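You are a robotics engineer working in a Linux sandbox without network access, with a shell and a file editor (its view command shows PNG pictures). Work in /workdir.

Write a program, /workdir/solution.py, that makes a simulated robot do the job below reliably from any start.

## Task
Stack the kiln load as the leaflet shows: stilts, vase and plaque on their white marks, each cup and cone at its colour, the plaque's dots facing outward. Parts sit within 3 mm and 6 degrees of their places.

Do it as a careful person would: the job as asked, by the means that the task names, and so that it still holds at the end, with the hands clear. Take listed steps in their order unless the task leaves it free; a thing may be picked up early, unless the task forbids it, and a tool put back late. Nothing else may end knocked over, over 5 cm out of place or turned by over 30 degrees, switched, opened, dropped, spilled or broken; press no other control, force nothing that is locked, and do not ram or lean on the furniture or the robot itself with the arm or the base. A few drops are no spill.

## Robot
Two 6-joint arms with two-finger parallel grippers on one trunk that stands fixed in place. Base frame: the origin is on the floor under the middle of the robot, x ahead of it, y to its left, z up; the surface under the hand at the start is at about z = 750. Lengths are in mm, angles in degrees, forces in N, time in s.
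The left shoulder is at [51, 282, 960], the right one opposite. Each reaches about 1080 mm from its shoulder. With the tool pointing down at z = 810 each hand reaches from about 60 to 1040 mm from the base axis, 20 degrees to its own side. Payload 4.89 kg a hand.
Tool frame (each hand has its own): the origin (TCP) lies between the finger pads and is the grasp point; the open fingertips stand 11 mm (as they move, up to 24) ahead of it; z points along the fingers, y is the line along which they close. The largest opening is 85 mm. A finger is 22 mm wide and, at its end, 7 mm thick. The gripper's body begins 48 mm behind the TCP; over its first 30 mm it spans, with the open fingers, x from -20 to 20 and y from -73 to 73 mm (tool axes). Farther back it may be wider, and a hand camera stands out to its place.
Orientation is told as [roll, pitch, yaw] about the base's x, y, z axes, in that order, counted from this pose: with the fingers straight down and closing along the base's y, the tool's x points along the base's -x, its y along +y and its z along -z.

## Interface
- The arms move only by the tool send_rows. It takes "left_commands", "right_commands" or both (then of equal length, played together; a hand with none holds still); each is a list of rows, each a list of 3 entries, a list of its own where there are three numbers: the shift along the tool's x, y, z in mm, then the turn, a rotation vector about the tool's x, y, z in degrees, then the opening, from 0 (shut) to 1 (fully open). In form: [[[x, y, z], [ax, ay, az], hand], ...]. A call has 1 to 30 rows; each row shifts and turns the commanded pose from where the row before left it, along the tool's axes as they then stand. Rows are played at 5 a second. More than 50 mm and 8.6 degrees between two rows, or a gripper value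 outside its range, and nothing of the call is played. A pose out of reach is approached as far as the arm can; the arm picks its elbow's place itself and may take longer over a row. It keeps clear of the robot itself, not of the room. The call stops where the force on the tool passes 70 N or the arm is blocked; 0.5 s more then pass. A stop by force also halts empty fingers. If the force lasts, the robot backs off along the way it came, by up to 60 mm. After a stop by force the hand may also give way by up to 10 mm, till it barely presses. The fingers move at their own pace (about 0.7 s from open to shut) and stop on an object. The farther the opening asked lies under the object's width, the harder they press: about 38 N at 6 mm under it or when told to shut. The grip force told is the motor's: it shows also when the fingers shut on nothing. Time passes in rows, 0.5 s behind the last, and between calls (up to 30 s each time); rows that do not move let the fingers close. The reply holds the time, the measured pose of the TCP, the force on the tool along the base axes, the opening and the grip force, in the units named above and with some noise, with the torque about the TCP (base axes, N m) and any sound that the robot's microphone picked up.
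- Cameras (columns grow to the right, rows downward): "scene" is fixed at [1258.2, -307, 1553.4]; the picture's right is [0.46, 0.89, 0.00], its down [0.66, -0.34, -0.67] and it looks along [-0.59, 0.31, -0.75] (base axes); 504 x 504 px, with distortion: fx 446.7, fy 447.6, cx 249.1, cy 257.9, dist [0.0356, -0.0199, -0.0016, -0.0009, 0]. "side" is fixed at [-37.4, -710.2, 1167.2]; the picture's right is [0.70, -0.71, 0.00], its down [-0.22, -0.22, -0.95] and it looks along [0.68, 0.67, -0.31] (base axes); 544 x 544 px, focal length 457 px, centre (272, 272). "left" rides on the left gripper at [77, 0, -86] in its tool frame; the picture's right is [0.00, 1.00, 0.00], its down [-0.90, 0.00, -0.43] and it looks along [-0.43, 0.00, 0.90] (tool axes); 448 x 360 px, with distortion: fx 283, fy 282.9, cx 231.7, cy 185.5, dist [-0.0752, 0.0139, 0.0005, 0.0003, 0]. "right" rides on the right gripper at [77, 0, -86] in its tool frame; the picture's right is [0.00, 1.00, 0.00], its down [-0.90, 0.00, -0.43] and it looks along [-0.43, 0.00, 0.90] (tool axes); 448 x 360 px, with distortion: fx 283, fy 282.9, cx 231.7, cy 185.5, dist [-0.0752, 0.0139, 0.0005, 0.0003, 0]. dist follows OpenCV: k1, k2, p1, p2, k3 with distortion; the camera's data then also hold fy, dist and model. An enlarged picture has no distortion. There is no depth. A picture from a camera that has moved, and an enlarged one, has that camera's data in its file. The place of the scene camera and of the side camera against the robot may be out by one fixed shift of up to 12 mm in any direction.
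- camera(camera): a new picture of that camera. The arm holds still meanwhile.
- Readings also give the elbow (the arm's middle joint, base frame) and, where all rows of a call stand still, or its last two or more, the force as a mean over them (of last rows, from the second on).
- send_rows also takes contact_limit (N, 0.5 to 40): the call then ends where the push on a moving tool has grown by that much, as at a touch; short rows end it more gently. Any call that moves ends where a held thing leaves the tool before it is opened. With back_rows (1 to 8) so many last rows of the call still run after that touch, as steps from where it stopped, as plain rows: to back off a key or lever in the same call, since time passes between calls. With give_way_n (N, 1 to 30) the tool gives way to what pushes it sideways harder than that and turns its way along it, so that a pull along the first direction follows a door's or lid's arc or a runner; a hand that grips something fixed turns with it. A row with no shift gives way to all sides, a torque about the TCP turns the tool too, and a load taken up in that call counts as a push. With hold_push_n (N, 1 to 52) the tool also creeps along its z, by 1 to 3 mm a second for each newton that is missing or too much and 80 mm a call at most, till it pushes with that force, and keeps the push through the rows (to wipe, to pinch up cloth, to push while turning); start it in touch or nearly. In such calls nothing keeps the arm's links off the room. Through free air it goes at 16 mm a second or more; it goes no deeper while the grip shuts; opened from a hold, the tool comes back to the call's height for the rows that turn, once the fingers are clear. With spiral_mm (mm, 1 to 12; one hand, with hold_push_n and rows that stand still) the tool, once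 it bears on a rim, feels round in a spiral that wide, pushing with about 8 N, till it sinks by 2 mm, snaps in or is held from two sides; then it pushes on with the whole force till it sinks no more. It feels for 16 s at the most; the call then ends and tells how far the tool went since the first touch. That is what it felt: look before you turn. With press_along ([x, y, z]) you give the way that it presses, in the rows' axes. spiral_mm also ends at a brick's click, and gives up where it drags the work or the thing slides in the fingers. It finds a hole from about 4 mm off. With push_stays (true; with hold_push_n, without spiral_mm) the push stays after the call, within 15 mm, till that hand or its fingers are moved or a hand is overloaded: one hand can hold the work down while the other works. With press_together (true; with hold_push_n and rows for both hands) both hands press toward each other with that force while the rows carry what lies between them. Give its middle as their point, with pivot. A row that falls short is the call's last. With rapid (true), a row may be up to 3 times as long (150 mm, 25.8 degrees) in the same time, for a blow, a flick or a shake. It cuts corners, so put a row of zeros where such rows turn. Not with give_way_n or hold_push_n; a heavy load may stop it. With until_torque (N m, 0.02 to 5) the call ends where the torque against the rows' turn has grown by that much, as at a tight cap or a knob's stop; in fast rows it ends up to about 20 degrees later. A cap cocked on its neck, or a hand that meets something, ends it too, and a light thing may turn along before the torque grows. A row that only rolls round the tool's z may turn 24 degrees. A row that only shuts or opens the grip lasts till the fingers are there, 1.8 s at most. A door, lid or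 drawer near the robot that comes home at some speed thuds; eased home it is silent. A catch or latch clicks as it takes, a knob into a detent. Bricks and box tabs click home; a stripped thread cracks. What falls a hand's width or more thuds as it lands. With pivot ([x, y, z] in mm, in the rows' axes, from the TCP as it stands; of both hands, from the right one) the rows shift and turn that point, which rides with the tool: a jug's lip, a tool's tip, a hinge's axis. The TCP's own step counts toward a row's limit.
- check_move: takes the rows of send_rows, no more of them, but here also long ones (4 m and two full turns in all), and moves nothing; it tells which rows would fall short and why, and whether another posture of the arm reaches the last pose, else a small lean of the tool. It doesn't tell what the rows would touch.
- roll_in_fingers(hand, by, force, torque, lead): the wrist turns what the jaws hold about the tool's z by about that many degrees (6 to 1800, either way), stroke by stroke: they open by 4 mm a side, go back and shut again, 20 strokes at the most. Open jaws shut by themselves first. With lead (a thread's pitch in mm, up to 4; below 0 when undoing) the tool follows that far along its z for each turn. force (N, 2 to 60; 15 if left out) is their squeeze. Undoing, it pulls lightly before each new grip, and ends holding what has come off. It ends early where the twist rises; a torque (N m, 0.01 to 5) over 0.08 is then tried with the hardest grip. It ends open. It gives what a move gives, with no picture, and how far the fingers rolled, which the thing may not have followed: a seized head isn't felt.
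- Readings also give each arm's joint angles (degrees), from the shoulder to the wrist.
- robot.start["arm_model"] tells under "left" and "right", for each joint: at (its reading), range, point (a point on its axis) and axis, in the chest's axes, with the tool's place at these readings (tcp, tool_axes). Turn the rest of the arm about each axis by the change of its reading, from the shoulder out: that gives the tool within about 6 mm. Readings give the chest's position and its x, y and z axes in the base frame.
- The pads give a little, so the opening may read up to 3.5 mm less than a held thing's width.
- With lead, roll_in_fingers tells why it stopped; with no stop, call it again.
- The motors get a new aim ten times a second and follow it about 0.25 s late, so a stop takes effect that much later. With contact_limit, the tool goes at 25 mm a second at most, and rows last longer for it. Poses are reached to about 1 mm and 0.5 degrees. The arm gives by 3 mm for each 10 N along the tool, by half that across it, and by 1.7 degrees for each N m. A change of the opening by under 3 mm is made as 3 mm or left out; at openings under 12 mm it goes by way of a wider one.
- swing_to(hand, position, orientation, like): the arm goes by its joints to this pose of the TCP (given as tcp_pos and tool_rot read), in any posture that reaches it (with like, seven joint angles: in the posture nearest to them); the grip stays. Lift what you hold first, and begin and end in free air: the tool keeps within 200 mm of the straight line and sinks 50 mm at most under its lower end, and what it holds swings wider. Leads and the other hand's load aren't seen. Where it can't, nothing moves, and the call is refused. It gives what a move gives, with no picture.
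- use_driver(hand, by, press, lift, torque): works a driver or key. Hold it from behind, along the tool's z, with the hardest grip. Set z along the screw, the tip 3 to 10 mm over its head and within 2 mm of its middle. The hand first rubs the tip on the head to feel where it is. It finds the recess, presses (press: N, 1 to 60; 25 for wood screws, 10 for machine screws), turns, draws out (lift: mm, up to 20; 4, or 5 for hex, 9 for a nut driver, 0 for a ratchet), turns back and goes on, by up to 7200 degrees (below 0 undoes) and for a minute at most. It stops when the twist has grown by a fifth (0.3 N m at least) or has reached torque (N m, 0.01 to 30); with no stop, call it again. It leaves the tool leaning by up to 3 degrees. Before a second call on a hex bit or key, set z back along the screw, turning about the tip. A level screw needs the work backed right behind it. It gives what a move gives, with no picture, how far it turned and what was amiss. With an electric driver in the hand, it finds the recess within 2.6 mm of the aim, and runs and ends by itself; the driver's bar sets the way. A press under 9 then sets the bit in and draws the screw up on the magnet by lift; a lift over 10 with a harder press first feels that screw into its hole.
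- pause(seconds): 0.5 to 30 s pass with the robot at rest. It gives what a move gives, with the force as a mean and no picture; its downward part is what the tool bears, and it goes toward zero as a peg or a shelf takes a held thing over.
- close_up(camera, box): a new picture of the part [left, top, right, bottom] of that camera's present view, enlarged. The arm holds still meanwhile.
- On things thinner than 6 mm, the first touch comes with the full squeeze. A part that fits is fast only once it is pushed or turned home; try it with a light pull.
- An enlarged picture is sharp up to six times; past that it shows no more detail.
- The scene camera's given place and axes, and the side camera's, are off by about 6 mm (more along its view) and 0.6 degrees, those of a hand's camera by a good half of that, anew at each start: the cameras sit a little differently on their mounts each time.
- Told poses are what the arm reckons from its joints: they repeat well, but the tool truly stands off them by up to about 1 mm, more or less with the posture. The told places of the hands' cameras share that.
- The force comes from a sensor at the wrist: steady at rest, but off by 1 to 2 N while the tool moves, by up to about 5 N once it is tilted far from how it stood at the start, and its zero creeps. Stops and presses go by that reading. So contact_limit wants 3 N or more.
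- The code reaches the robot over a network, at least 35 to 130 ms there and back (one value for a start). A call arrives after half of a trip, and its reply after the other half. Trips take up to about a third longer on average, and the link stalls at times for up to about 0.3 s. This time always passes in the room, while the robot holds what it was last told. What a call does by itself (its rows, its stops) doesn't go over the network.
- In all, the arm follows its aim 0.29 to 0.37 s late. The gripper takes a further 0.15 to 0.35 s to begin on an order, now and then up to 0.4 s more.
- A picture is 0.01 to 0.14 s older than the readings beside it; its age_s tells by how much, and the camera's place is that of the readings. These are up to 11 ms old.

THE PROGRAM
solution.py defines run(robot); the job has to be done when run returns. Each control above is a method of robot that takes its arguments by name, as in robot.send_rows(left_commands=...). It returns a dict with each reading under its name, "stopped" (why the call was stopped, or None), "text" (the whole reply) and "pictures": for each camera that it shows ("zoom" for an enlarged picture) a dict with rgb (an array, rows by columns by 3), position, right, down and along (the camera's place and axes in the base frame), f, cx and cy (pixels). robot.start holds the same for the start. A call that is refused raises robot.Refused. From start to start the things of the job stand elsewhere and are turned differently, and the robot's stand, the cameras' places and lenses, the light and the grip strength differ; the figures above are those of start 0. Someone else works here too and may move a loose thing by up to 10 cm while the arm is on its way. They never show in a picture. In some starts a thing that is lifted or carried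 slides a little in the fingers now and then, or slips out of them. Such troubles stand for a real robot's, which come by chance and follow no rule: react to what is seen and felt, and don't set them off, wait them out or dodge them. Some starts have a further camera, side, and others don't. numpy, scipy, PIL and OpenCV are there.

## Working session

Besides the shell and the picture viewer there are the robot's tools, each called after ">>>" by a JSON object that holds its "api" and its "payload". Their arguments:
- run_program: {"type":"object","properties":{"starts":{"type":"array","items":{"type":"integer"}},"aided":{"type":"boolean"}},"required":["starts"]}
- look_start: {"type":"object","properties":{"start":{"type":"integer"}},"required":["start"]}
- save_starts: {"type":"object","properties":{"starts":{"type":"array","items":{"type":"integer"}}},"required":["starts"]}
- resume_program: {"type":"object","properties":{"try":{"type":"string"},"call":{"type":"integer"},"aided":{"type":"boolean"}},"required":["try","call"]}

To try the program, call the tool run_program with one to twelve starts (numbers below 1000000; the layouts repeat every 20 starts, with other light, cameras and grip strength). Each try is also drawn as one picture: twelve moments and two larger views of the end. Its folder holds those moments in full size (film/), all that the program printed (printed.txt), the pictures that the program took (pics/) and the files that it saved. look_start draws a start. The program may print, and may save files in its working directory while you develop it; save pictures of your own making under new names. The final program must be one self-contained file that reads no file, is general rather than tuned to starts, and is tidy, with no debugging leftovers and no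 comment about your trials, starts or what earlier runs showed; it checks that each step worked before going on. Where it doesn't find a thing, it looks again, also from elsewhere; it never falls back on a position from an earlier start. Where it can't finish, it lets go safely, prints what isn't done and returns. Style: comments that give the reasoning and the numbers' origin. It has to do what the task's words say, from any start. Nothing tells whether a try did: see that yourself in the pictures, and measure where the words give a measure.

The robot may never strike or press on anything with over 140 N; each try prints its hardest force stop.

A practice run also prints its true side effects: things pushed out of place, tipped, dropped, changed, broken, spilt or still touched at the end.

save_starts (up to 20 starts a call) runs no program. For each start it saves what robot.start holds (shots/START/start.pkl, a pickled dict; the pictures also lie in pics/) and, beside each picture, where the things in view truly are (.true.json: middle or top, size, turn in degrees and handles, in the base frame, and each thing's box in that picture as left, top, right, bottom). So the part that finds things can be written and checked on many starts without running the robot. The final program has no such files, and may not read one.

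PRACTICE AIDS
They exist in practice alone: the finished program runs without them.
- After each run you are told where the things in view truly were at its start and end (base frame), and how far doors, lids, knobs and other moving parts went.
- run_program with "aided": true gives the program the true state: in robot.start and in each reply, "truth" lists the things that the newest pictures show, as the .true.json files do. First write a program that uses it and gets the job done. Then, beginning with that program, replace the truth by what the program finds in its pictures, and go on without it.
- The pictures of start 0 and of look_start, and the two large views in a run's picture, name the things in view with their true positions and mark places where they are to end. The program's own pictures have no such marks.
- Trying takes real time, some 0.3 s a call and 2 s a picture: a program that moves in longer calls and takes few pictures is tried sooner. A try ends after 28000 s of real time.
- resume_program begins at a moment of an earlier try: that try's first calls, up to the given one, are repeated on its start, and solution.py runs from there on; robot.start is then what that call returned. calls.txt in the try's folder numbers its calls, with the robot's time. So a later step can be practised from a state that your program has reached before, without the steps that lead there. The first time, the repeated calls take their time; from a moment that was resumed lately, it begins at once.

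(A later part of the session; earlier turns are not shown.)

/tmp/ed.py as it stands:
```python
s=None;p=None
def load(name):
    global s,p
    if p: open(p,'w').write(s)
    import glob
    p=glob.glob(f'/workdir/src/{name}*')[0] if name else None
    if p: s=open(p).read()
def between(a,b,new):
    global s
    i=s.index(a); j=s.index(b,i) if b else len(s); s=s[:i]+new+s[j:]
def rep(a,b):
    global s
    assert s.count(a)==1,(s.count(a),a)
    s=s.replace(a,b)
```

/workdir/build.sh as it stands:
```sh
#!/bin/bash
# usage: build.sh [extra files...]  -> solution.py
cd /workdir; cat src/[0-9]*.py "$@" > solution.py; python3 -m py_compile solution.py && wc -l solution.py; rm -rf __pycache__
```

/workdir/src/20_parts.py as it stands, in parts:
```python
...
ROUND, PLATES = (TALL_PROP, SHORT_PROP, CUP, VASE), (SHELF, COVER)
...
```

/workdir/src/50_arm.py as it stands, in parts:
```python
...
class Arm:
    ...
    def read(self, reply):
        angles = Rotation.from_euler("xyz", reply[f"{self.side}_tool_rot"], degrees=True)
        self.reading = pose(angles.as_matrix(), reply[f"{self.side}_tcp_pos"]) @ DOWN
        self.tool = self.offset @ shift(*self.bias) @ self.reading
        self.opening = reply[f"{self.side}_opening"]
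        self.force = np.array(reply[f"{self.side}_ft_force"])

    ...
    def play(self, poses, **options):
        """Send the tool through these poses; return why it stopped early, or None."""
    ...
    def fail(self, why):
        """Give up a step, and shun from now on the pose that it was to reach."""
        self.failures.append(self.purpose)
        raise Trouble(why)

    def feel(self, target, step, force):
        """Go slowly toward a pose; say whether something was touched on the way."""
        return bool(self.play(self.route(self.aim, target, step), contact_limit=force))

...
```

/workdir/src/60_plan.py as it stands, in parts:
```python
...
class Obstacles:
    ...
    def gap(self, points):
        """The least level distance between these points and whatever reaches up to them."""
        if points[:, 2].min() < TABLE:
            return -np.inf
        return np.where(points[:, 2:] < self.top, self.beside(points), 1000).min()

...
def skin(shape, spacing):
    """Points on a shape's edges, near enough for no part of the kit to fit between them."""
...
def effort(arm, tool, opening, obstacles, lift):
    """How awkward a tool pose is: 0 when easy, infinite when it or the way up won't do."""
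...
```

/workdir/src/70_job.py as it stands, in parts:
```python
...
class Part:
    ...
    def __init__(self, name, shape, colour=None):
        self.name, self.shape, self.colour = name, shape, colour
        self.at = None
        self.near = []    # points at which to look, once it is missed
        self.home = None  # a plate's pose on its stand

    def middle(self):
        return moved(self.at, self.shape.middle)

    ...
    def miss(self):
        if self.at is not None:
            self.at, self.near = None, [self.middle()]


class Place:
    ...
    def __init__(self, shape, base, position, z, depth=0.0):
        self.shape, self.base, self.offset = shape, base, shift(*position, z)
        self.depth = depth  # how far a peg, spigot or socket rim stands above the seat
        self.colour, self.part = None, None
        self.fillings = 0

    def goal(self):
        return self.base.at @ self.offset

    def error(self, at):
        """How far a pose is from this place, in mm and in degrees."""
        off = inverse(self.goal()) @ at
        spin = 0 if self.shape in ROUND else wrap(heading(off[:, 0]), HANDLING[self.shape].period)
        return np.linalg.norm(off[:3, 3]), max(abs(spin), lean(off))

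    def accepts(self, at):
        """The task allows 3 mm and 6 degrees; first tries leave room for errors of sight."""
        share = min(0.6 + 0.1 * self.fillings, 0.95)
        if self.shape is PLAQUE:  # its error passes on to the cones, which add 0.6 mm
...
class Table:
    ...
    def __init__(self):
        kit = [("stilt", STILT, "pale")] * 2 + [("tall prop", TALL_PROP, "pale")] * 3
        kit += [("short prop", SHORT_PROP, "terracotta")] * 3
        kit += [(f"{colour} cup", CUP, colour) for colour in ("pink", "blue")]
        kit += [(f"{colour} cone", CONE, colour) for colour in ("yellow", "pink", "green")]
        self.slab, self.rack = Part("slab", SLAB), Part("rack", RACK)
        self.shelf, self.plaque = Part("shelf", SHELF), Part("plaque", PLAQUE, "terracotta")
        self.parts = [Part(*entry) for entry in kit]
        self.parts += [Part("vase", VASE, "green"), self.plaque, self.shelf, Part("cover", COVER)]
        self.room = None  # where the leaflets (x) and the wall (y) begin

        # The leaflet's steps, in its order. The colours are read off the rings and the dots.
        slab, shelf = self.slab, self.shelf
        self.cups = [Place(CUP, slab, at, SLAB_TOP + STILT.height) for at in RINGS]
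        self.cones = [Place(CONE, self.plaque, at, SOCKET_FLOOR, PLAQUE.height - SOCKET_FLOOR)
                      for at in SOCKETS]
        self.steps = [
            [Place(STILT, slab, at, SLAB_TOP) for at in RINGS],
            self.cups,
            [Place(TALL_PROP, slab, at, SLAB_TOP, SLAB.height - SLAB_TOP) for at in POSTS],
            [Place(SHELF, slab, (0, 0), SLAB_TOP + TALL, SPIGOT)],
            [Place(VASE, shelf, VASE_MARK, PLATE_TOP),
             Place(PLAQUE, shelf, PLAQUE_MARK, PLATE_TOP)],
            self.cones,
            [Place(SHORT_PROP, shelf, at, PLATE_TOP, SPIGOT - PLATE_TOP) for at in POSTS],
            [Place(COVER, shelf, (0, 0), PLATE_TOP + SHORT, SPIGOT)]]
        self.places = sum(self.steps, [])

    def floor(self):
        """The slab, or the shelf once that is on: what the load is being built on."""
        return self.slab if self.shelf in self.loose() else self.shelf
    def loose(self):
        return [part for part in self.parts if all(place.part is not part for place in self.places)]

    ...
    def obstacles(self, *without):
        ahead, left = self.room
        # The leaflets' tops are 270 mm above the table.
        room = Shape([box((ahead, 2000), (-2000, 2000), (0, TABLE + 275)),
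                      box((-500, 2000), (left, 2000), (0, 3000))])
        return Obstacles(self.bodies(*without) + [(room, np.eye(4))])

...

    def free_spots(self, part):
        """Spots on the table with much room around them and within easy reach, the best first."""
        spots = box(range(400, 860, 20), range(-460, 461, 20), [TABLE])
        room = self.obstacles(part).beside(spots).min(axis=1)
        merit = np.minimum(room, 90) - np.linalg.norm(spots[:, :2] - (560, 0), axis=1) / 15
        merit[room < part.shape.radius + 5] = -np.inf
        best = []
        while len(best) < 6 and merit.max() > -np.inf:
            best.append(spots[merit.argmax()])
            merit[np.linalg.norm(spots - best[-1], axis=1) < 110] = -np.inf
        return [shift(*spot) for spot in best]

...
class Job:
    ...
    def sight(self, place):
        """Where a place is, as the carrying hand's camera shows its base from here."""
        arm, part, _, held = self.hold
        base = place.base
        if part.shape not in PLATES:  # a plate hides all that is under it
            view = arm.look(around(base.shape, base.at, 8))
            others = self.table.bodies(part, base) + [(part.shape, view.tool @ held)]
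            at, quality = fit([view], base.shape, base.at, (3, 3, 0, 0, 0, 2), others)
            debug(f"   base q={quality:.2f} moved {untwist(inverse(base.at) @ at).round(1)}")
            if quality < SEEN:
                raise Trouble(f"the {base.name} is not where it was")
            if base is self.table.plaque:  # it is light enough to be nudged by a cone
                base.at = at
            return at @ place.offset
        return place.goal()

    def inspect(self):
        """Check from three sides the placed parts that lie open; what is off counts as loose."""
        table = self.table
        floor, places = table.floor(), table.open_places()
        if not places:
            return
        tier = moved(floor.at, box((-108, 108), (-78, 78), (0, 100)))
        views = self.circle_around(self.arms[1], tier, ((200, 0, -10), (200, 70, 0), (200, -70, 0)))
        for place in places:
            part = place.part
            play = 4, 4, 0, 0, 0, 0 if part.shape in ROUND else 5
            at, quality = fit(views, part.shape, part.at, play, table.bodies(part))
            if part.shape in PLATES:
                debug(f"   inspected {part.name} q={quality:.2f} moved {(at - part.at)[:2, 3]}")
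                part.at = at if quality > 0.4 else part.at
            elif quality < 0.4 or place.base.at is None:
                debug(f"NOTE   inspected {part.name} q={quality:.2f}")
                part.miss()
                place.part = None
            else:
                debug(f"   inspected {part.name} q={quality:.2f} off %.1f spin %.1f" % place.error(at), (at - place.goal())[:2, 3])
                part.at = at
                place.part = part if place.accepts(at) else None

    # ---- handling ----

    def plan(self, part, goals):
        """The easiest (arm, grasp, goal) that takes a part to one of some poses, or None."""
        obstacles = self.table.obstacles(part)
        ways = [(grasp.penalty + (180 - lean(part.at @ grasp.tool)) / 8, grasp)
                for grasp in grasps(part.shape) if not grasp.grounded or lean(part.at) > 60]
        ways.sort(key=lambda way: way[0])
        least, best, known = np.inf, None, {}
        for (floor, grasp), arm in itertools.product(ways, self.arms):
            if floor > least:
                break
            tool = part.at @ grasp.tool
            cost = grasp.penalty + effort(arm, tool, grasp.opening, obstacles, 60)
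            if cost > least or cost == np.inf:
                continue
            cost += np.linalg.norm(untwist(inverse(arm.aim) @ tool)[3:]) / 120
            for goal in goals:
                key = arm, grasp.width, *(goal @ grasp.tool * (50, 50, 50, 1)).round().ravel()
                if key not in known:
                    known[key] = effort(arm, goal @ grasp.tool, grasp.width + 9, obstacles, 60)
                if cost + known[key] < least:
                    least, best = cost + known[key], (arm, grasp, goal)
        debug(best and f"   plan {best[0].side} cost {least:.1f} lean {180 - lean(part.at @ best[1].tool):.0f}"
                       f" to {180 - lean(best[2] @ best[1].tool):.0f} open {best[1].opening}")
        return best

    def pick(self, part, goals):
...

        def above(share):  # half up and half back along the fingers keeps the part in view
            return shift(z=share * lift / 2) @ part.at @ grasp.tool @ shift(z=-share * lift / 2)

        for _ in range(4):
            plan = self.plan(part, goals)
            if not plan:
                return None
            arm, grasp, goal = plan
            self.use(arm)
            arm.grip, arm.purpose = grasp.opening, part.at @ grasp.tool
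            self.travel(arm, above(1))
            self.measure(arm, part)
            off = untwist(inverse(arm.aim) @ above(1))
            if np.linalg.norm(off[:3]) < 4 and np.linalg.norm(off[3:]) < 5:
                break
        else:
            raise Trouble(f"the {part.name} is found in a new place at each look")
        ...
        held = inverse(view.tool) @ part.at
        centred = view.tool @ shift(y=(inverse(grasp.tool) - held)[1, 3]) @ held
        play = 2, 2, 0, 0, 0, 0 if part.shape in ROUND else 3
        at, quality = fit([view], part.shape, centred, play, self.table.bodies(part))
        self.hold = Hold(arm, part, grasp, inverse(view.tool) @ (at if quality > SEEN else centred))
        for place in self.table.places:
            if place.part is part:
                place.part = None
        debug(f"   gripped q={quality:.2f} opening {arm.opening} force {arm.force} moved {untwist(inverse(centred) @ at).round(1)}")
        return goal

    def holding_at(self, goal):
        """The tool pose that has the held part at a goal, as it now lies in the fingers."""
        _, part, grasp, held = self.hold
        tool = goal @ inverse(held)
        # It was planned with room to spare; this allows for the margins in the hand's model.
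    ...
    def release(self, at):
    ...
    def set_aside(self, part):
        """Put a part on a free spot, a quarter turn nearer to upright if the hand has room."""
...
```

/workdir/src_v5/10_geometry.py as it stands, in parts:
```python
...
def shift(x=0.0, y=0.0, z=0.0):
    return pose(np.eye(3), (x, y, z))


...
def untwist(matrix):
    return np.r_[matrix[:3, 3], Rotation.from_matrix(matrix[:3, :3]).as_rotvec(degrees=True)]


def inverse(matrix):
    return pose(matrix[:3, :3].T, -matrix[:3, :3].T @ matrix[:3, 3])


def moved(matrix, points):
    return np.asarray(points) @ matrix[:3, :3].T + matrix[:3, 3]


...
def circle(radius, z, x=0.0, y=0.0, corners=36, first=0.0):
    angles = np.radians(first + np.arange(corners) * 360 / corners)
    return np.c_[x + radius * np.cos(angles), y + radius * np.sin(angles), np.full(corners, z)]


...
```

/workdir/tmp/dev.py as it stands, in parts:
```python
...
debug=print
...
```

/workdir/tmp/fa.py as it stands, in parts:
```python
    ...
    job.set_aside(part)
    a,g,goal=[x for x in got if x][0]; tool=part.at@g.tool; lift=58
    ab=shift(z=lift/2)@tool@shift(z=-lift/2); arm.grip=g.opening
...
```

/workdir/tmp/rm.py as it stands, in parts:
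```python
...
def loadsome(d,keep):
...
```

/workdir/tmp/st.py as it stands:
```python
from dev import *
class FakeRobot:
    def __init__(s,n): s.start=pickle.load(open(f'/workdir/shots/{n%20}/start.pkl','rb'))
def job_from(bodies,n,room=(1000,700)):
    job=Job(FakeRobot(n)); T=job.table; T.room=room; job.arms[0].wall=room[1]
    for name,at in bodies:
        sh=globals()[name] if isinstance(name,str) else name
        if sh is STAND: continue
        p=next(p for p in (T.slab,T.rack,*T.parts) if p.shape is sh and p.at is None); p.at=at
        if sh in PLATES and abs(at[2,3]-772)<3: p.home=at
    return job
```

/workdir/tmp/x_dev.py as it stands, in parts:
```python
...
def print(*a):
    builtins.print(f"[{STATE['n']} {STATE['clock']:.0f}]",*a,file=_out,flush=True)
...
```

```bash
cd /workdir && grep -h 'inspected shelf' runs/02[2-9]_start*/log.txt | sed 's/.*q=//; s/ .*//' | sort -n | uniq -c | head -12; python3 - <<'EOF'
exec(open('/tmp/ed.py').read())
load('70')
rep('''        self.colour, self.part = None, None
        self.fillings = 0

    def goal(self):
        return self.base.at @ self.offset
''','''        self.colour, self.part = None, None
        self.fillings = 0
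        base.places.append(self)

    def goal(self):
        """Halfway between where its base has it and where that would, if placed exactly.

        So the errors of shelf, plaque and cone don't add up. 1 mm is half a socket's play.
        """
        at = self.base.at @ self.offset
        return shift(*np.clip((self.ideal() - at)[:2, 3] / 2, -1, 1)) @ at

    def ideal(self):
        return (self.base.place.ideal() if self.base.place else self.base.at) @ self.offset
'''.replace('''        base.places.append(self)
''',''))
rep('''        self.home = None  # a plate's pose on its stand
''','''        self.home = None  # a plate's pose on its stand
        self.place = None  # where it belongs, if other places are told from it
''')
rep('''        self.near = []    # points at which to look, once it is missed
        self.home = None  # a plate's pose on its stand
''','''        self.near = []     # points at which to look, once it is missed
        self.home = None   # a plate's pose on its stand
''')
rep('''        self.places = sum(self.steps, [])
''','''        self.places = sum(self.steps, [])
        for base in (shelf, self.plaque):
            base.place = next(place for place in self.places if place.shape is base.shape)
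''')
rep('''            if base is self.table.plaque:  # it is light enough to be nudged by a cone
                base.at = at
            return at @ place.offset
        return place.goal()
''','''            if base is not self.table.plaque:
                return at @ inverse(base.at) @ place.goal()
            base.at = at  # the plaque is light enough to be nudged by a cone
        return place.goal()
''')
between('''            if part.shape in PLATES:
                debug(f"   inspected {part.name} q={quality:.2f} moved''','''    # ---- handling ----''','''            if quality < 0.4 or place.base.at is None:
                debug(f"NOTE   inspected {part.name} q={quality:.2f}")
                part.miss()
                place.part = None
            else:
                debug(f"   inspected {part.name} q={quality:.2f} off %.1f spin %.1f" % place.error(at), (at - place.goal())[:2, 3])
                part.at = at
                place.part = part if part.shape in PLATES or place.accepts(at) else None

''')
rep('''    def free_spots(self, part):''','''    def way_out(self, part):
        """The least level shift after which a part can rise past the plates, or None.

        A part that has rolled under a plate's edge would tip the plate over when lifted.
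        """
        points = moved(shift(z=2) @ part.at, skin(part.shape, 6))
        plates = [other for other in self.parts if other.shape in PLATES and other is not part]
        rest = [other for other in (self.slab, self.rack, *self.parts) if other not in plates]
        high, low = self.obstacles(*rest), self.obstacles(part, *plates)
        least = min(low.gap(points), 0) - 1.5
        for reach, way in itertools.product(range(0, 121, 10), circle(1, 0, corners=12)):
            if high.gap(points + reach * way) > 8 and all(
                    low.gap(points + step * way) > least for step in range(0, reach + 1, 5)):
                return reach * way
        return np.zeros(3) if high.gap(points) > 2 else None

    def free_spots(self, part):''')
rep('''        obstacles = self.table.obstacles(part)
        ways = [''','''        obstacles, way_out = self.table.obstacles(part), self.table.way_out(part)
        if way_out is None:
            return None
        ways = [''')
rep('''            cost = grasp.penalty + effort(arm, tool, grasp.opening, obstacles, 60)
''','''            cost = grasp.penalty + effort(arm, tool, grasp.opening, obstacles, 60)
            if way_out.any() and cost < least:
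                cost += effort(arm, shift(*way_out) @ tool, grasp.width, obstacles, 60) / 10
''')
rep('''        debug(f"   gripped q={quality:.2f} opening {arm.opening} force {arm.force} moved {untwist(inverse(centred) @ at).round(1)}")
        return goal
''','''        debug(f"   gripped q={quality:.2f} opening {arm.opening} force {arm.force} moved {untwist(inverse(centred) @ at).round(1)}")
        if way_out.any() and arm.feel(shift(*way_out[:2], 1) @ arm.aim, 5, 8):
            self.release(arm.tool @ self.hold.at)
            arm.fail(f"the {part.name} is caught under a plate")
        debug(f"NOTE drawn out by {way_out}" if way_out.any() else "")
        return goal
''')
rep('''            arm, grasp, goal = plan
''','''            arm, grasp, goal, way_out = plan
''')
rep('''least, best = cost + known[key], (arm, grasp, goal)''','''least, best = cost + known[key], (arm, grasp, goal, way_out)''')
rep('''        """The easiest (arm, grasp, goal) that takes a part to one of some poses, or None."""''','''        """The easiest (arm, grasp, goal, way out) from where a part is to some goals, or None."""''')
load(None)
EOF
cd tmp && sed -i 's/a,g,goal=\[x for x in got if x\]\[0\]/a,g,goal,_=[x for x in got if x][0]/' fa.py && cat > w3.py <<'EOF'
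from st import *
import dev
from rm import loadsome
L=pickle.load(open('layouts.pkl','rb'))
dev.debug=lambda *a:None
for n in range(20):
    B,room=L[n]; out=[]
    job=job_from(B,n,room); T=job.table
    for pl in T.places:
        c=[p for p in T.loose() if p.shape is pl.shape and p.at is not None]
        if not c: continue
        part=min(c,key=lambda p:np.linalg.norm(p.middle()-pl.goal()[:3,3]))
        w=T.way_out(part)
        if w is None or w.any(): out.append((part.name,w))
        part.at=pl.goal(); pl.part=part
        w=T.way_out(part)
        if w is None or w.any(): out.append(('placed',part.name,w))
    print(n,out,flush=True)
dev.debug=print
for v in loadsome('029_start128',lambda e:e['n'] in (534,626)):
    f=v.e['fits'][0]; job=job_from(f['others']+[('SHORT_PROP',f['at'])],8,(926,598)); T=job.table
    part=[p for p in T.parts if p.at is f['at']][0]; print(T.way_out(part))
    job.pick=lambda p,g:(job.plan(p,g),None)[1]
    job.set_aside(part)
EOF
timeout 570 python3 w3.py
```

```text
      3 0.17
      2 0.71
      1 0.72
      1 0.73
      3 0.74
      1 0.75
      3 0.76
      8 0.77
      9 0.78
     11 0.79
     12 0.80
     21 0.81
0 []
1 []
2 []
3 []
4 []
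5 []
6 []
7 []
8 []
9 []
10 [('pink cone', array([ -0., -60.,   0.]))]
11 []
12 [('pink cone', array([ -0., -60.,   0.]))]
13 []
14 []
15 []
16 []
17 []
18 []
19 []
[-17.32  10.     0.  ]
None
   plan left cost 4.5 lean 20 to 10 open 44
[-20.   0.   0.]
None
   plan right cost 4.5 lean 19 to 10 open 44
```

```bash
cd /workdir && cat tmp/x_drop.py; ./build.sh tmp/x_dev.py
```

```text
# dev only: drops some parts on purpose, to exercise the recovery
SALT=1; NDROP=3; KINDS=['stilt','cup','tall','shelf','vase','plaque','cone','short','cover']
_lower=Job.lower
def lower(self,goal,place=None):
    arm,part,grasp,held=self.hold
    if not hasattr(self,'drops'):
        self.rng=np.random.default_rng([SALT,*np.abs(np.round(arm.robot.start['left_tcp_pos'])).astype(int)])
        self.drops=list(self.rng.choice(KINDS,NDROP,replace=False)); self.skip={k:self.rng.integers(3 if k in('tall','short','cone') else 2 if k in('cup','stilt') else 1) for k in self.drops}
        debug('NOTE drop list',*self.drops)
    kind=next((k for k in self.drops if k in part.name),None)
    if kind and place and self.skip[kind]: self.skip[kind]-=1
    elif kind and place:
        self.drops.remove(kind); poses=[arm.aim]
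        for t in self.overhead(arm,shift(z=place.depth+18)@goal@inverse(held)): poses+=arm.route(poses[-1],t,48)
        poses=poses[1:27]; k=int(self.rng.integers(2,len(poses))); poses=poses[:k+3]; rows=[]
        poses+=[poses[-1]]*(k+4-len(poses))
        for i,t in enumerate(poses):
            st=untwist(inverse(arm.aim)@t).tolist(); rows.append([st[:3],st[3:],0 if i<k else (grasp.width+(19 if part.shape in PLATES else 8))/85]); arm.aim=t
        debug(f'NOTE DROP {part.name} at row {k} of {len(poses)}',poses[min(k+1,len(poses)-1)][:3,3])
        arm.read(arm.robot.send_rows(**{f'{arm.side}_commands':rows})); arm.aim=arm.tool
        arm.set_grip(0)
        raise Trouble('dropped on purpose')
    _lower(self,goal,place)
Job.lower=lower
2071 solution.py
```

>>> {"api": "run_program", "payload": {"starts": [128,133,134,135,136,137,138,139], "aided": true}}

```text
start 128: the program ran to its end; ended at 911 s after 484 calls; force stops 0; side effects: none; picture: runs/030_start128/film.png
truly, at the start (base frame, mm): tall kiln prop middle [551.0, 257.0, 801.0], turned 143.0 degrees; tall kiln prop middle [475.0, -58.0, 801.0], turned -68.0 degrees; tall kiln prop middle [871.0, 55.0, 801.0], turned 29.0 degrees; short kiln prop middle [878.0, -74.0, 793.0], turned 102.0 degrees; short kiln prop middle [582.0, -193.0, 793.0], turned -10.0 degrees; short kiln prop middle [549.0, -330.0, 793.0], turned -39.0 degrees; kiln stilt middle [646.0, 149.0, 759.0], turned 80.0 degrees; unfired pink cup middle [504.0, 359.0, 773.0], turned -176.0 degrees; kiln stilt middle [702.0, 271.0, 759.0], turned 109.0 degrees; unfired blue cup middle [767.0, 400.0, 773.0], turned 105.0 degrees; kiln shelf middle [826.0, 223.0, 776.0], turned -95.0 degrees; kiln cover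 middle [823.0, -238.0, 776.0], turned -87.0 degrees; unfired green vase middle [722.0, -423.0, 776.0], turned 22.0 degrees; cone plaque middle [703.0, -204.0, 758.0], turned -92.0 degrees; yellow witness cone middle [719.0, -322.0, 777.0], turned 135.0 degrees; pink witness cone middle [657.0, -165.0, 777.0], turned -11.0 degrees
truly, at the end (base frame, mm): tall kiln prop middle [650.0, 80.0, 820.0], turned 128.0 degrees; tall kiln prop middle [651.0, -80.0, 820.0], turned -67.0 degrees; tall kiln prop middle [752.0, 0.0, 820.0], turned 29.0 degrees; short kiln prop middle [752.0, 1.0, 907.0], turned 117.0 degrees; short kiln prop middle [649.0, 80.0, 907.0], turned 35.0 degrees; short kiln prop middle [650.0, -80.0, 907.0], turned 16.0 degrees; kiln stilt middle [700.0, 42.0, 779.0], turned 30.0 degrees; unfired pink cup middle [700.0, 43.0, 811.0], turned 169.0 degrees; kiln stilt middle [700.0, -43.0, 779.0], turned 30.0 degrees; unfired blue cup middle [699.0, -43.0, 811.0], turned 90.0 degrees; kiln shelf middle [700.0, 0.0, 859.0], turned -90.0 degrees; kiln cover middle [701.0, 0.0, 938.0], turned -90.0 degrees; unfired green vase middle [732.0, 68.0, 890.0], turned 67.0 degrees; cone plaque middle [654.0, -1.0, 872.0], turned -90.0 degrees; yellow witness cone middle [651.0, 27.0, 897.0], turned 150.0 degrees; pink witness cone middle [651.0, 1.0, 897.0], turned 31.0 degrees
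placed 17

start 133: the program ran to its end; ended at 728 s after 402 calls; force stops 0; side effects: none; picture: runs/030_start133/film.png
truly, at the start (base frame, mm): tall kiln prop middle [434.0, -57.0, 801.0], turned 151.0 degrees; tall kiln prop middle [484.0, 64.0, 801.0], turned 104.0 degrees; tall kiln prop middle [530.0, -89.0, 801.0], turned -171.0 degrees; short kiln prop middle [640.0, -440.0, 793.0], turned 10.0 degrees; short kiln prop middle [511.0, 8.0, 793.0], turned 65.0 degrees; short kiln prop middle [577.0, -290.0, 793.0], turned 171.0 degrees; kiln stilt middle [628.0, 157.0, 759.0], turned -10.0 degrees; unfired pink cup middle [538.0, 179.0, 773.0], turned 11.0 degrees; kiln stilt middle [610.0, 244.0, 759.0], turned 10.0 degrees; unfired blue cup middle [679.0, 391.0, 773.0], turned 103.0 degrees; kiln shelf middle [769.0, 235.0, 776.0], turned -83.0 degrees; kiln cover middle [779.0, -238.0, 776.0], turned -94.0 degrees; unfired green vase middle [416.0, -246.0, 776.0], turned 54.0 degrees; cone plaque middle [549.0, -223.0, 758.0], turned -25.0 degrees; yellow witness cone middle [820.0, -400.0, 777.0], turned -29.0 degrees; pink witness cone middle [658.0, -255.0, 777.0], turned 70.0 degrees
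truly, at the end (base frame, mm): tall kiln prop middle [600.0, -81.0, 820.0], turned 137.0 degrees; tall kiln prop middle [601.0, 80.0, 820.0], turned 105.0 degrees; tall kiln prop middle [702.0, 0.0, 820.0], turned -141.0 degrees; short kiln prop middle [601.0, -80.0, 907.0], turned 70.0 degrees; short kiln prop middle [703.0, 0.0, 907.0], turned 65.0 degrees; short kiln prop middle [601.0, 79.0, 907.0], turned -144.0 degrees; kiln stilt middle [650.0, 43.0, 779.0], turned 30.0 degrees; unfired pink cup middle [649.0, 44.0, 811.0], turned 11.0 degrees; kiln stilt middle [650.0, -43.0, 779.0], turned 30.0 degrees; unfired blue cup middle [650.0, -43.0, 811.0], turned 73.0 degrees; kiln shelf middle [651.0, -1.0, 859.0], turned -90.0 degrees; kiln cover middle [651.0, 0.0, 938.0], turned -90.0 degrees; unfired green vase middle [682.0, 68.0, 890.0], turned 84.0 degrees; cone plaque middle [604.0, -1.0, 872.0], turned -89.0 degrees; yellow witness cone middle [600.0, 30.0, 897.0], turned 30.0 degrees; pink witness cone middle [601.0, -3.0, 897.0], turned 151.0 degrees
placed 17

start 134: the program ran to its end; ended at 732 s after 399 calls; force stops 0; side effects: none; picture: runs/030_start134/film.png
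truly, at the start (base frame, mm): tall kiln prop middle [907.0, 82.0, 801.0], turned -10.0 degrees; tall kiln prop middle [617.0, 48.0, 801.0], turned -42.0 degrees; tall kiln prop middle [627.0, 270.0, 801.0], turned -179.0 degrees; short kiln prop middle [589.0, -27.0, 793.0], turned -68.0 degrees; short kiln prop middle [688.0, -477.0, 793.0], turned -114.0 degrees; short kiln prop middle [904.0, -432.0, 793.0], turned -153.0 degrees; kiln stilt middle [753.0, 151.0, 759.0], turned 54.0 degrees; unfired pink cup middle [602.0, 427.0, 773.0], turned -119.0 degrees; kiln stilt middle [696.0, 251.0, 759.0], turned 36.0 degrees; unfired blue cup middle [828.0, 402.0, 773.0], turned 8.0 degrees; kiln shelf middle [926.0, 249.0, 776.0], turned -91.0 degrees; kiln cover middle [907.0, -241.0, 776.0], turned -91.0 degrees; unfired green vase middle [635.0, -412.0, 776.0], turned 26.0 degrees; cone plaque middle [673.0, -203.0, 758.0], turned 94.0 degrees; yellow witness cone middle [883.0, -387.0, 777.0], turned 124.0 degrees; pink witness cone middle [676.0, -285.0, 777.0], turned 134.0 degrees
truly, at the end (base frame, mm): tall kiln prop middle [853.0, 0.0, 820.0], turned -10.0 degrees; tall kiln prop middle [751.0, 80.0, 820.0], turned -42.0 degrees; tall kiln prop middle [751.0, -80.0, 820.0], turned -164.0 degrees; short kiln prop middle [852.0, 0.0, 907.0], turned -68.0 degrees; short kiln prop middle [750.0, -81.0, 907.0], turned -55.0 degrees; short kiln prop middle [750.0, 80.0, 907.0], turned -94.0 degrees; kiln stilt middle [800.0, 42.0, 779.0], turned 30.0 degrees; unfired pink cup middle [800.0, 43.0, 811.0], turned -164.0 degrees; kiln stilt middle [800.0, -44.0, 779.0], turned 30.0 degrees; unfired blue cup middle [800.0, -44.0, 811.0], turned -7.0 degrees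; kiln shelf middle [800.0, 0.0, 859.0], turned -90.0 degrees; kiln cover middle [799.0, 0.0, 938.0], turned -90.0 degrees; unfired green vase middle [832.0, 68.0, 890.0], turned 71.0 degrees; cone plaque middle [754.0, -2.0, 872.0], turned -89.0 degrees; yellow witness cone middle [751.0, 27.0, 897.0], turned 151.0 degrees; pink witness cone middle [755.0, -2.0, 897.0], turned -89.0 degrees
placed 17

start 135: the program ran to its end; ended at 751 s after 402 calls; force stops 0; side effects: none; picture: runs/030_start135/film.png
truly, at the start (base frame, mm): tall kiln prop middle [813.0, -64.0, 801.0], turned -103.0 degrees; tall kiln prop middle [433.0, 195.0, 801.0], turned -38.0 degrees; tall kiln prop middle [572.0, 108.0, 801.0], turned -37.0 degrees; short kiln prop middle [650.0, -144.0, 793.0], turned 111.0 degrees; short kiln prop middle [597.0, -121.0, 793.0], turned -177.0 degrees; short kiln prop middle [543.0, 171.0, 793.0], turned -119.0 degrees; kiln stilt middle [684.0, 163.0, 759.0], turned 152.0 degrees; unfired pink cup middle [418.0, 393.0, 773.0], turned -40.0 degrees; kiln stilt middle [668.0, 264.0, 759.0], turned 64.0 degrees; unfired blue cup middle [582.0, 281.0, 773.0], turned -129.0 degrees; kiln shelf middle [807.0, 242.0, 776.0], turned -87.0 degrees; kiln cover middle [810.0, -226.0, 776.0], turned -87.0 degrees; unfired green vase middle [487.0, -293.0, 776.0], turned 132.0 degrees; cone plaque middle [542.0, -179.0, 758.0], turned -178.0 degrees; yellow witness cone middle [787.0, -420.0, 777.0], turned -10.0 degrees; pink witness cone middle [632.0, -295.0, 777.0], turned 58.0 degrees
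truly, at the end (base frame, mm): tall kiln prop middle [752.0, 1.0, 820.0], turned -118.0 degrees; tall kiln prop middle [651.0, -80.0, 820.0], turned -13.0 degrees; tall kiln prop middle [651.0, 80.0, 820.0], turned -37.0 degrees; short kiln prop middle [752.0, 0.0, 907.0], turned -8.0 degrees; short kiln prop middle [650.0, -79.0, 907.0], turned -148.0 degrees; short kiln prop middle [651.0, 80.0, 907.0], turned -149.0 degrees; kiln stilt middle [700.0, 44.0, 779.0], turned 150.0 degrees; unfired pink cup middle [700.0, 43.0, 811.0], turned -70.0 degrees; kiln stilt middle [700.0, -43.0, 779.0], turned 30.0 degrees; unfired blue cup middle [700.0, -43.0, 811.0], turned -158.0 degrees; kiln shelf middle [700.0, 1.0, 859.0], turned -90.0 degrees; kiln cover middle [700.0, 1.0, 938.0], turned -90.0 degrees; unfired green vase middle [732.0, 68.0, 890.0], turned 162.0 degrees; cone plaque middle [654.0, 0.0, 872.0], turned -89.0 degrees; yellow witness cone middle [654.0, 29.0, 897.0], turned -91.0 degrees; pink witness cone middle [651.0, -3.0, 897.0], turned 151.0 degrees
placed 17

start 136: the program ran to its end; ended at 1124 s after 645 calls; force stops 0; side effects: none; picture: runs/030_start136/film.png
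truly, at the start (base frame, mm): tall kiln prop middle [667.0, 359.0, 801.0], turned 86.0 degrees; tall kiln prop middle [608.0, 160.0, 801.0], turned 13.0 degrees; tall kiln prop middle [828.0, 312.0, 801.0], turned -119.0 degrees; short kiln prop middle [550.0, -72.0, 793.0], turned 83.0 degrees; short kiln prop middle [941.0, -48.0, 793.0], turned -125.0 degrees; short kiln prop middle [627.0, -25.0, 793.0], turned -115.0 degrees; kiln stilt middle [824.0, 140.0, 759.0], turned 90.0 degrees; unfired pink cup middle [604.0, 430.0, 773.0], turned -136.0 degrees; kiln stilt middle [732.0, 165.0, 759.0], turned 120.0 degrees; unfired blue cup middle [724.0, 345.0, 773.0], turned 179.0 degrees; kiln shelf middle [936.0, 258.0, 776.0], turned -91.0 degrees; kiln cover middle [905.0, -235.0, 776.0], turned -90.0 degrees; unfired green vase middle [637.0, -413.0, 776.0], turned 93.0 degrees; cone plaque middle [683.0, -173.0, 758.0], turned -56.0 degrees; yellow witness cone middle [803.0, -336.0, 777.0], turned -111.0 degrees; pink witness cone middle [787.0, -194.0, 781.0], turned -94.0 degrees
truly, at the end (base frame, mm): tall kiln prop middle [750.0, -80.0, 820.0], turned 3.0 degrees; tall kiln prop middle [852.0, 0.0, 820.0], turned 28.0 degrees; tall kiln prop middle [750.0, 79.0, 820.0], turned -134.0 degrees; short kiln prop middle [550.0, -72.0, 793.0], turned 83.0 degrees; short kiln prop middle [923.0, -108.0, 764.0], turned 141.0 degrees; short kiln prop middle [627.0, -25.0, 793.0], turned -115.0 degrees; kiln stilt middle [800.0, 42.0, 779.0], turned 30.0 degrees; unfired pink cup middle [801.0, 42.0, 811.0], turned -177.0 degrees; kiln stilt middle [800.0, -43.0, 779.0], turned 150.0 degrees; unfired blue cup middle [801.0, -43.0, 811.0], turned 149.0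 degrees; kiln shelf middle [800.0, 0.0, 859.0], turned -90.0 degrees; kiln cover middle [905.0, -235.0, 776.0], turned -90.0 degrees; unfired green vase middle [832.0, 68.0, 890.0], turned 135.0 degrees; cone plaque middle [754.0, 1.0, 872.0], turned -90.0 degrees; yellow witness cone middle [755.0, 31.0, 897.0], turned -91.0 degrees; pink witness cone middle [751.0, 0.0, 897.0], turned 150.0 degrees
placed 13

start 137: the program ran to its end; ended at 758 s after 403 calls; force stops 0; side effects: none; picture: runs/030_start137/film.png
truly, at the start (base frame, mm): tall kiln prop middle [568.0, -82.0, 801.0], turned -80.0 degrees; tall kiln prop middle [564.0, 20.0, 801.0], turned 49.0 degrees; tall kiln prop middle [554.0, 294.0, 801.0], turned -18.0 degrees; short kiln prop middle [469.0, 84.0, 793.0], turned -93.0 degrees; short kiln prop middle [511.0, -116.0, 793.0], turned -29.0 degrees; short kiln prop middle [601.0, -446.0, 793.0], turned -157.0 degrees; kiln stilt middle [574.0, 155.0, 759.0], turned -62.0 degrees; unfired pink cup middle [547.0, 429.0, 773.0], turned 33.0 degrees; kiln stilt middle [628.0, 286.0, 759.0], turned -164.0 degrees; unfired blue cup middle [651.0, 411.0, 773.0], turned 161.0 degrees; kiln shelf middle [807.0, 238.0, 776.0], turned -86.0 degrees; kiln cover middle [816.0, -242.0, 776.0], turned -92.0 degrees; unfired green vase middle [564.0, -305.0, 776.0], turned -120.0 degrees; cone plaque middle [604.0, -176.0, 758.0], turned 90.0 degrees; yellow witness cone middle [792.0, -374.0, 777.0], turned -79.0 degrees; pink witness cone middle [518.0, -206.0, 777.0], turned -89.0 degrees
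truly, at the end (base frame, mm): tall kiln prop middle [650.0, 79.0, 820.0], turned -65.0 degrees; tall kiln prop middle [752.0, 0.0, 820.0], turned 63.0 degrees; tall kiln prop middle [650.0, -81.0, 820.0], turned -3.0 degrees; short kiln prop middle [650.0, 80.0, 907.0], turned -124.0 degrees; short kiln prop middle [752.0, 0.0, 907.0], turned -14.0 degrees; short kiln prop middle [650.0, -81.0, 907.0], turned -97.0 degrees; kiln stilt middle [699.0, 43.0, 779.0], turned -90.0 degrees; unfired pink cup middle [701.0, 43.0, 811.0], turned -12.0 degrees; kiln stilt middle [700.0, -44.0, 779.0], turned 150.0 degrees; unfired blue cup middle [701.0, -43.0, 811.0], turned 161.0 degrees; kiln shelf middle [700.0, -1.0, 859.0], turned -90.0 degrees; kiln cover middle [700.0, 0.0, 938.0], turned -89.0 degrees; unfired green vase middle [732.0, 67.0, 890.0], turned -74.0 degrees; cone plaque middle [654.0, -1.0, 872.0], turned -90.0 degrees; yellow witness cone middle [651.0, 31.0, 897.0], turned 30.0 degrees; pink witness cone middle [651.0, -3.0, 897.0], turned 150.0 degrees
placed 17

start 138: the program ran to its end; ended at 832 s after 442 calls; force stops 0; side effects: none; picture: runs/030_start138/film.png
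truly, at the start (base frame, mm): tall kiln prop middle [851.0, 371.0, 801.0], turned -153.0 degrees; tall kiln prop middle [605.0, -126.0, 801.0], turned -33.0 degrees; tall kiln prop middle [590.0, 142.0, 801.0], turned 32.0 degrees; short kiln prop middle [600.0, -49.0, 793.0], turned 35.0 degrees; short kiln prop middle [593.0, 26.0, 793.0], turned 14.0 degrees; short kiln prop middle [721.0, -465.0, 793.0], turned -1.0 degrees; kiln stilt middle [708.0, 171.0, 759.0], turned 157.0 degrees; unfired pink cup middle [604.0, 312.0, 773.0], turned 140.0 degrees; kiln stilt middle [622.0, 209.0, 759.0], turned 79.0 degrees; unfired blue cup middle [722.0, 364.0, 773.0], turned 107.0 degrees; kiln shelf middle [842.0, 231.0, 776.0], turned -89.0 degrees; kiln cover middle [850.0, -226.0, 776.0], turned -96.0 degrees; unfired green vase middle [655.0, -437.0, 776.0], turned -68.0 degrees; cone plaque middle [635.0, -215.0, 758.0], turned -124.0 degrees; yellow witness cone middle [799.0, -426.0, 777.0], turned 119.0 degrees; pink witness cone middle [730.0, -312.0, 781.0], turned -95.0 degrees
truly, at the end (base frame, mm): tall kiln prop middle [700.0, -80.0, 820.0], turned -138.0 degrees; tall kiln prop middle [802.0, 0.0, 820.0], turned -3.0 degrees; tall kiln prop middle [701.0, 80.0, 820.0], turned 32.0 degrees; short kiln prop middle [802.0, 0.0, 907.0], turned 45.0 degrees; short kiln prop middle [700.0, 80.0, 907.0], turned 29.0 degrees; short kiln prop middle [700.0, -80.0, 907.0], turned 57.0 degrees; kiln stilt middle [750.0, 43.0, 779.0], turned 150.0 degrees; unfired pink cup middle [750.0, 43.0, 811.0], turned 125.0 degrees; kiln stilt middle [750.0, -43.0, 779.0], turned 150.0 degrees; unfired blue cup middle [750.0, -43.0, 811.0], turned 63.0 degrees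; kiln shelf middle [750.0, 0.0, 859.0], turned -90.0 degrees; kiln cover middle [750.0, -1.0, 938.0], turned -90.0 degrees; unfired green vase middle [782.0, 68.0, 890.0], turned 24.0 degrees; cone plaque middle [704.0, -1.0, 872.0], turned -88.0 degrees; yellow witness cone middle [700.0, 26.0, 897.0], turned 153.0 degrees; pink witness cone middle [701.0, -3.0, 897.0], turned 151.0 degrees
placed 17

start 139: the program ran to its end; ended at 759 s after 416 calls; force stops 0; side effects: none; picture: runs/030_start139/film.png
truly, at the start (base frame, mm): tall kiln prop middle [965.0, 74.0, 801.0], turned 104.0 degrees; tall kiln prop middle [685.0, 19.0, 801.0], turned -57.0 degrees; tall kiln prop middle [666.0, 130.0, 801.0], turned -140.0 degrees; short kiln prop middle [534.0, -56.0, 793.0], turned -53.0 degrees; short kiln prop middle [971.0, -59.0, 793.0], turned -33.0 degrees; short kiln prop middle [659.0, -64.0, 793.0], turned 95.0 degrees; kiln stilt middle [739.0, 178.0, 759.0], turned -16.0 degrees; unfired pink cup middle [620.0, 304.0, 773.0], turned 10.0 degrees; kiln stilt middle [697.0, 256.0, 759.0], turned 85.0 degrees; unfired blue cup middle [712.0, 398.0, 773.0], turned -173.0 degrees; kiln shelf middle [899.0, 232.0, 776.0], turned -87.0 degrees; kiln cover middle [917.0, -262.0, 776.0], turned -81.0 degrees; unfired green vase middle [624.0, -399.0, 776.0], turned -139.0 degrees; cone plaque middle [767.0, -175.0, 758.0], turned -71.0 degrees; yellow witness cone middle [720.0, -409.0, 777.0], turned 33.0 degrees; pink witness cone middle [663.0, -233.0, 777.0], turned -118.0 degrees
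truly, at the end (base frame, mm): tall kiln prop middle [852.0, -1.0, 820.0], turned 112.0 degrees; tall kiln prop middle [750.0, 80.0, 820.0], turned -57.0 degrees; tall kiln prop middle [750.0, -81.0, 820.0], turned -156.0 degrees; short kiln prop middle [750.0, -80.0, 907.0], turned -24.0 degrees; short kiln prop middle [852.0, 0.0, 907.0], turned -63.0 degrees; short kiln prop middle [749.0, 80.0, 907.0], turned 80.0 degrees; kiln stilt middle [800.0, 42.0, 779.0], turned 30.0 degrees; unfired pink cup middle [801.0, 43.0, 811.0], turned -5.0 degrees; kiln stilt middle [800.0, -43.0, 779.0], turned 30.0 degrees; unfired blue cup middle [801.0, -43.0, 811.0], turned 172.0 degrees; kiln shelf middle [800.0, 0.0, 859.0], turned -90.0 degrees; kiln cover middle [800.0, -1.0, 938.0], turned -90.0 degrees; unfired green vase middle [832.0, 68.0, 890.0], turned -95.0 degrees; cone plaque middle [754.0, 0.0, 872.0], turned -90.0 degrees; yellow witness cone middle [751.0, 31.0, 897.0], turned 29.0 degrees; pink witness cone middle [751.0, -2.0, 897.0], turned 149.0 degrees
placed 17
```

```bash
cd /workdir && python3 tmp/sum.py 030 | grep '^=='; grep -E 'TROUBLE|NOTE|REPLY|None|TRUE short' runs/030_start136/log.txt | sed 's/  */ /g' | cut -c1-170 | head -40; for s in 134 138 133; do echo $s; grep -E 'plaque|cone|base' runs/030_start$s/log.txt | grep -v -E 'found|TRUE (yel|pink)' | sed 's/  */ /g' | cut -c1-120 | sed -n '/TRUE cone plaque/,$p' | head -34; done
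```

```text
== 030_start128 [484 911] cpu 78.81951164899999 worst tall 1.1mm, pink wit 1deg OK
== 030_start133 [402 728] cpu 57.655206594000006 worst yellow 2.2mm, plaque 1deg OK
== 030_start134 [399 732] cpu 59.656312206 worst pink wit 2.1mm, plaque 1deg OK
== 030_start135 [402 751] cpu 57.989331911 worst tall 1.1mm, plaque 1deg OK
== 030_start136 [645 1124] cpu 115.774167511 worst cover 304.4mm, short 90deg BAD(4) short:230mm/0 short:193mm/90 short:176mm/0 cover:304mm/0
== 030_start137 [403 758] cpu 58.736532084 worst tall 1.1mm, cover 1deg OK
== 030_start138 [442 832] cpu 69.46857569699999 worst yellow 2.1mm, yellow 3deg OK
== 030_start139 [416 759] cpu 73.114261938 worst tall 1.1mm, yellow 1deg OK
[178 319] REPLY send_rows stopped in row 5 (left hand): the held thing left the tool; the commanded pose is now the measured one {"left joints allow a turn about the tool
[178 319] TROUBLE Looking again, because the left arm was stopped: stopped in row 5 (left hand): the held thing left the tool; the commanded pose is now the measured one.
[217 385] NOTE studied tall prop q=0.84 like 0.84 middle [656.2 409.1 763.9] lean 91
[217 385] None
[223 402] NOTE sets aside tall prop to [396.1 125.4 764. ] lean 90
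[238 428] NOTE studied tall prop q=0.77 like 0.87 middle [441.1 100.2 763.4] lean 90
[245 451] NOTE sets aside tall prop to [640. 100. 750.] lean 0
[311 571] NOTE rival [ 1. 0. -0.4 -0. -0.2 -0. ]
[412 743] TRUE short kiln prop [916.0, -103.0, 764.0] yaw 142.0 tilt 90
[412 743] REPLY send_rows stopped in row 5 (right hand): the held thing left the tool; the commanded pose is now the measured one {"right joints allow a turn about the to
[412 743] TROUBLE Looking again, because the right arm was stopped: stopped in row 5 (right hand): the held thing left the tool; the commanded pose is now the measured on
[413 744] TRUE short kiln prop [923.0, -108.0, 764.0] yaw 141.0 tilt 90
[452 809] NOTE studied short prop q=0.84 like 0.78 middle [ 922.4 -107.5 763.8] lean 91
[452 809] None
[452 809] None
[452 809] TROUBLE Looking again, because no hand has room to take the short prop.
[484 863] None
[484 863] None
[484 863] TROUBLE Looking again, because no hand has room to take the short prop.
[516 914] None
[516 914] None
[516 914] TROUBLE Looking again, because no hand has room to take the short prop.
[548 965] None
[548 965] None
[548 965] TROUBLE Looking again, because no hand has room to take the short prop.
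[580 1014] None
[580 1014] None
[580 1014] TROUBLE Looking again, because no hand has room to take the short prop.
[612 1065] None
[612 1065] None
[612 1065] TROUBLE Looking again, because no hand has room to take the short prop.
[644 1116] None
[644 1116] None
[644 1116] TROUBLE Looking again, because no hand has room to take the short prop.
134
[246 458] TRUE cone plaque [754.0, -2.0, 912.0] yaw -93.0 tilt 1
[249 462] TRUE cone plaque [754.0, 0.0, 890.0] yaw -90.0 tilt 0
[251 462] base q=0.89 moved [ 0.1 -0.2 0. 0. 0. -0. ]
[252 464] TRUE cone plaque [754.0, 0.0, 877.0] yaw -90.0 tilt 1
[253 466] TRUE cone plaque [754.0, 0.0, 872.0] yaw -90.0 tilt 0
[257 471] measured plaque q=0.74 moved [ 0.2 -0.5 0. 0. 0. -0.3]
[263 484] inspected plaque q=0.84 off 0.4 spin 0.2 [ 0. -0.4]
[265 487] yellow cone
[267 492] measured yellow cone q=0.94 moved [2. 1.1 0. 0. 0. 1.9]
[276 504] base q=0.89 moved [-0.2 0.5 0. 0. 0. -0.1]
[282 514] measured yellow cone q=0.87 moved [-0.2 0.6 0. 0. 0. -0.2]
[282 514] pink cone
[284 519] measured pink cone q=0.93 moved [2.2 0.6 0. 0. 0. 0.2]
[293 535] base q=0.80 moved [-0.3 -1.1 0. 0. 0. 0.3]
[299 545] measured pink cone q=0.93 moved [-0.5 0.8 0. 0. 0. 0.3]
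[299 545] green cone
[301 549] measured green cone q=0.95 moved [0.5 1.3 0. 0. 0. 1.3]
[310 563] base q=0.81 moved [0.4 0.9 0. 0. 0. 0.3]
[316 574] measured green cone q=0.92 moved [-0.9 -1.1 0. 0. 0. 0.1]
[322 586] inspected plaque q=0.86 off 1.5 spin 0.7 [ 0.4 -1.4]
[322 586] inspected yellow cone q=0.92 off 0.4 spin 1.0 [-0.3 -0.3]
[322 586] inspected pink cone q=0.80 off 1.1 spin 0.8 [ 0.2 -1.1]
[322 586] inspected green cone q=0.92 off 1.5 spin 0.9 [-0.4 -1.4]
[334 612] base q=0.92 moved [ 0. -0. 0. 0. 0. 0.4]
[352 648] base q=0.80 moved [ 0.1 -0.4 0. 0. 0. 0.1]
[369 677] base q=0.66 moved [-0.2 0.1 0. 0. 0. 0. ]
[381 698] inspected plaque q=0.84 off 1.4 spin 0.7 [ 0.4 -1.3]
[381 698] inspected yellow cone q=0.92 off 0.3 spin 1.1 [-0.2 -0.2]
[381 698] inspected pink cone q=0.79 off 1.1 spin 1.2 [ 0.3 -1. ]
[381 698] inspected green cone q=0.91 off 1.5 spin 1.2 [-0.3 -1.4]
138
[290 550] TRUE cone plaque [704.0, 0.0, 916.0] yaw -90.0 tilt 0
[292 552] TRUE cone plaque [704.0, 0.0, 890.0] yaw -91.0 tilt 0
[294 552] base q=0.84 moved [ 0.3 -0.1 0. 0. 0. 0.1]
[295 555] TRUE cone plaque [705.0, -1.0, 877.0] yaw -90.0 tilt 0
[296 557] TRUE cone plaque [705.0, -1.0, 872.0] yaw -90.0 tilt 0
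[300 562] measured plaque q=0.87 moved [0.7 1. 0. 0. 0. 0.5]
[306 575] inspected plaque q=0.84 off 1.3 spin 0.8 [ 0.9 -0.9]
[308 580] yellow cone
[310 584] measured yellow cone q=0.94 moved [ 0.4 -3.1 0. 0. 0. 4.1]
[319 597] base q=0.90 moved [-0.2 -0.2 0. 0. 0. -0.2]
[325 608] measured yellow cone q=0.98 moved [1. 1.3 0. 0. 0. 2.6]
[325 608] pink cone
[327 613] measured pink cone q=0.92 moved [ 2.1 0.5 0. 0. 0. -0.4]
[336 630] base q=0.79 moved [ 0.2 -0.6 0. 0. 0. 0.9]
[342 640] measured pink cone q=0.94 moved [0.3 0.2 0. 0. 0. 0.5]
[342 640] green cone
[344 646] measured green cone q=0.94 moved [ 2.4 -0.9 0. 0. 0. -2.7]
[353 661] base q=0.83 moved [ 0. -0.6 0. 0. 0. 0.2]
[359 672] measured green cone q=0.98 moved [-0.9 1.1 0. 0. 0. -0.3]
[365 685] inspected plaque q=0.87 off 1.3 spin 2.1 [-0.1 -1.3]
[365 685] inspected yellow cone q=0.89 off 1.0 spin 2.2 [-0.5 -0.9]
[365 685] inspected pink cone q=0.89 off 0.1 spin 1.3 [-0. -0.1]
[365 685] inspected green cone q=0.87 off 1.2 spin 0.3 [ 0.2 -1.2]
[377 710] base q=0.95 moved [ 0.2 -0.6 0. 0. 0. 0.3]
[395 744] base q=0.87 moved [-0.1 -0.6 0. 0. 0. -0. ]
[412 775] base q=0.81 moved [-0.3 0.2 0. 0. 0. -0. ]
[424 797] inspected plaque q=0.90 off 1.2 spin 2.2 [-0. -1.2]
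[424 797] inspected yellow cone q=0.92 off 1.1 spin 0.4 [-0.6 -0.9]
[424 797] inspected pink cone q=0.91 off 0.2 spin 0.8 [-0.1 -0.1]
[424 797] inspected green cone q=0.90 off 1.2 spin 1.8 [ 0.2 -1.2]
133
[248 448] TRUE cone plaque [603.0, 0.0, 914.0] yaw -89.0 tilt 0
[250 451] TRUE cone plaque [604.0, 0.0, 890.0] yaw -90.0 tilt 0
[252 451] base q=0.90 moved [-0.4 0. 0. 0. 0. -0.1]
[253 453] TRUE cone plaque [604.0, 0.0, 878.0] yaw -90.0 tilt 0
[254 455] TRUE cone plaque [605.0, 0.0, 872.0] yaw -90.0 tilt 0
[258 460] measured plaque q=0.86 moved [ 0.1 -0.3 0. 0. 0. -0.1]
[264 473] inspected plaque q=0.87 off 0.3 spin 0.2 [-0.2 -0.1]
[266 478] yellow cone
[268 483] measured yellow cone q=0.92 moved [ 0.7 0.1 0. 0. 0. -7.4]
[270 487] measured yellow cone q=0.95 moved [ 0.2 -0.1 0. 0. 0. 0.5]
[279 500] base q=0.91 moved [-0.3 -0.1 0. 0. 0. 0. ]
[285 510] measured yellow cone q=0.97 moved [ 0.6 1. 0. 0. 0. -0.2]
[285 510] pink cone
[287 515] measured pink cone q=0.95 moved [ 0.8 -1. 0. 0. 0. -1.6]
[296 530] base q=0.84 moved [-0.1 -1. 0. 0. 0. 0.7]
[302 540] measured pink cone q=0.95 moved [-0.6 1. 0. 0. 0. 0.4]
[302 540] green cone
[304 545] measured green cone q=0.93 moved [ 0.4 0.6 -0. 0. 0. -1.4]
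[313 559] base q=0.83 moved [1.1 0.4 0. 0. 0. 0.3]
[319 569] measured green cone q=0.96 moved [ 0.2 0. 0. 0. 0. -0.1]
[325 583] inspected plaque q=0.89 off 1.0 spin 1.0 [-0.6 -0.8]
[325 583] inspected yellow cone q=0.91 off 1.2 spin 0.8 [-0.6 -1. ]
[325 583] inspected pink cone q=0.83 off 0.7 spin 1.9 [ 0.1 -0.7]
[325 583] inspected green cone q=0.93 off 0.3 spin 0.5 [ 0. -0.3]
[337 607] base q=0.88 moved [-0.4 0.1 0. 0. 0. -0.3]
[355 641] base q=0.85 moved [ 0.3 0.4 0. 0. 0. -0. ]
[372 671] base q=0.79 moved [-0.1 -0.1 0. 0. 0. -0. ]
[384 693] inspected plaque q=0.91 off 1.0 spin 1.0 [-0.6 -0.8]
[384 693] inspected yellow cone q=0.94 off 1.2 spin 0.7 [-0.6 -1. ]
[384 693] inspected pink cone q=0.85 off 0.6 spin 0.7 [ 0.1 -0.6]
[384 693] inspected green cone q=0.93 off 0.2 spin 0.2 [ 0.1 -0.2]
```

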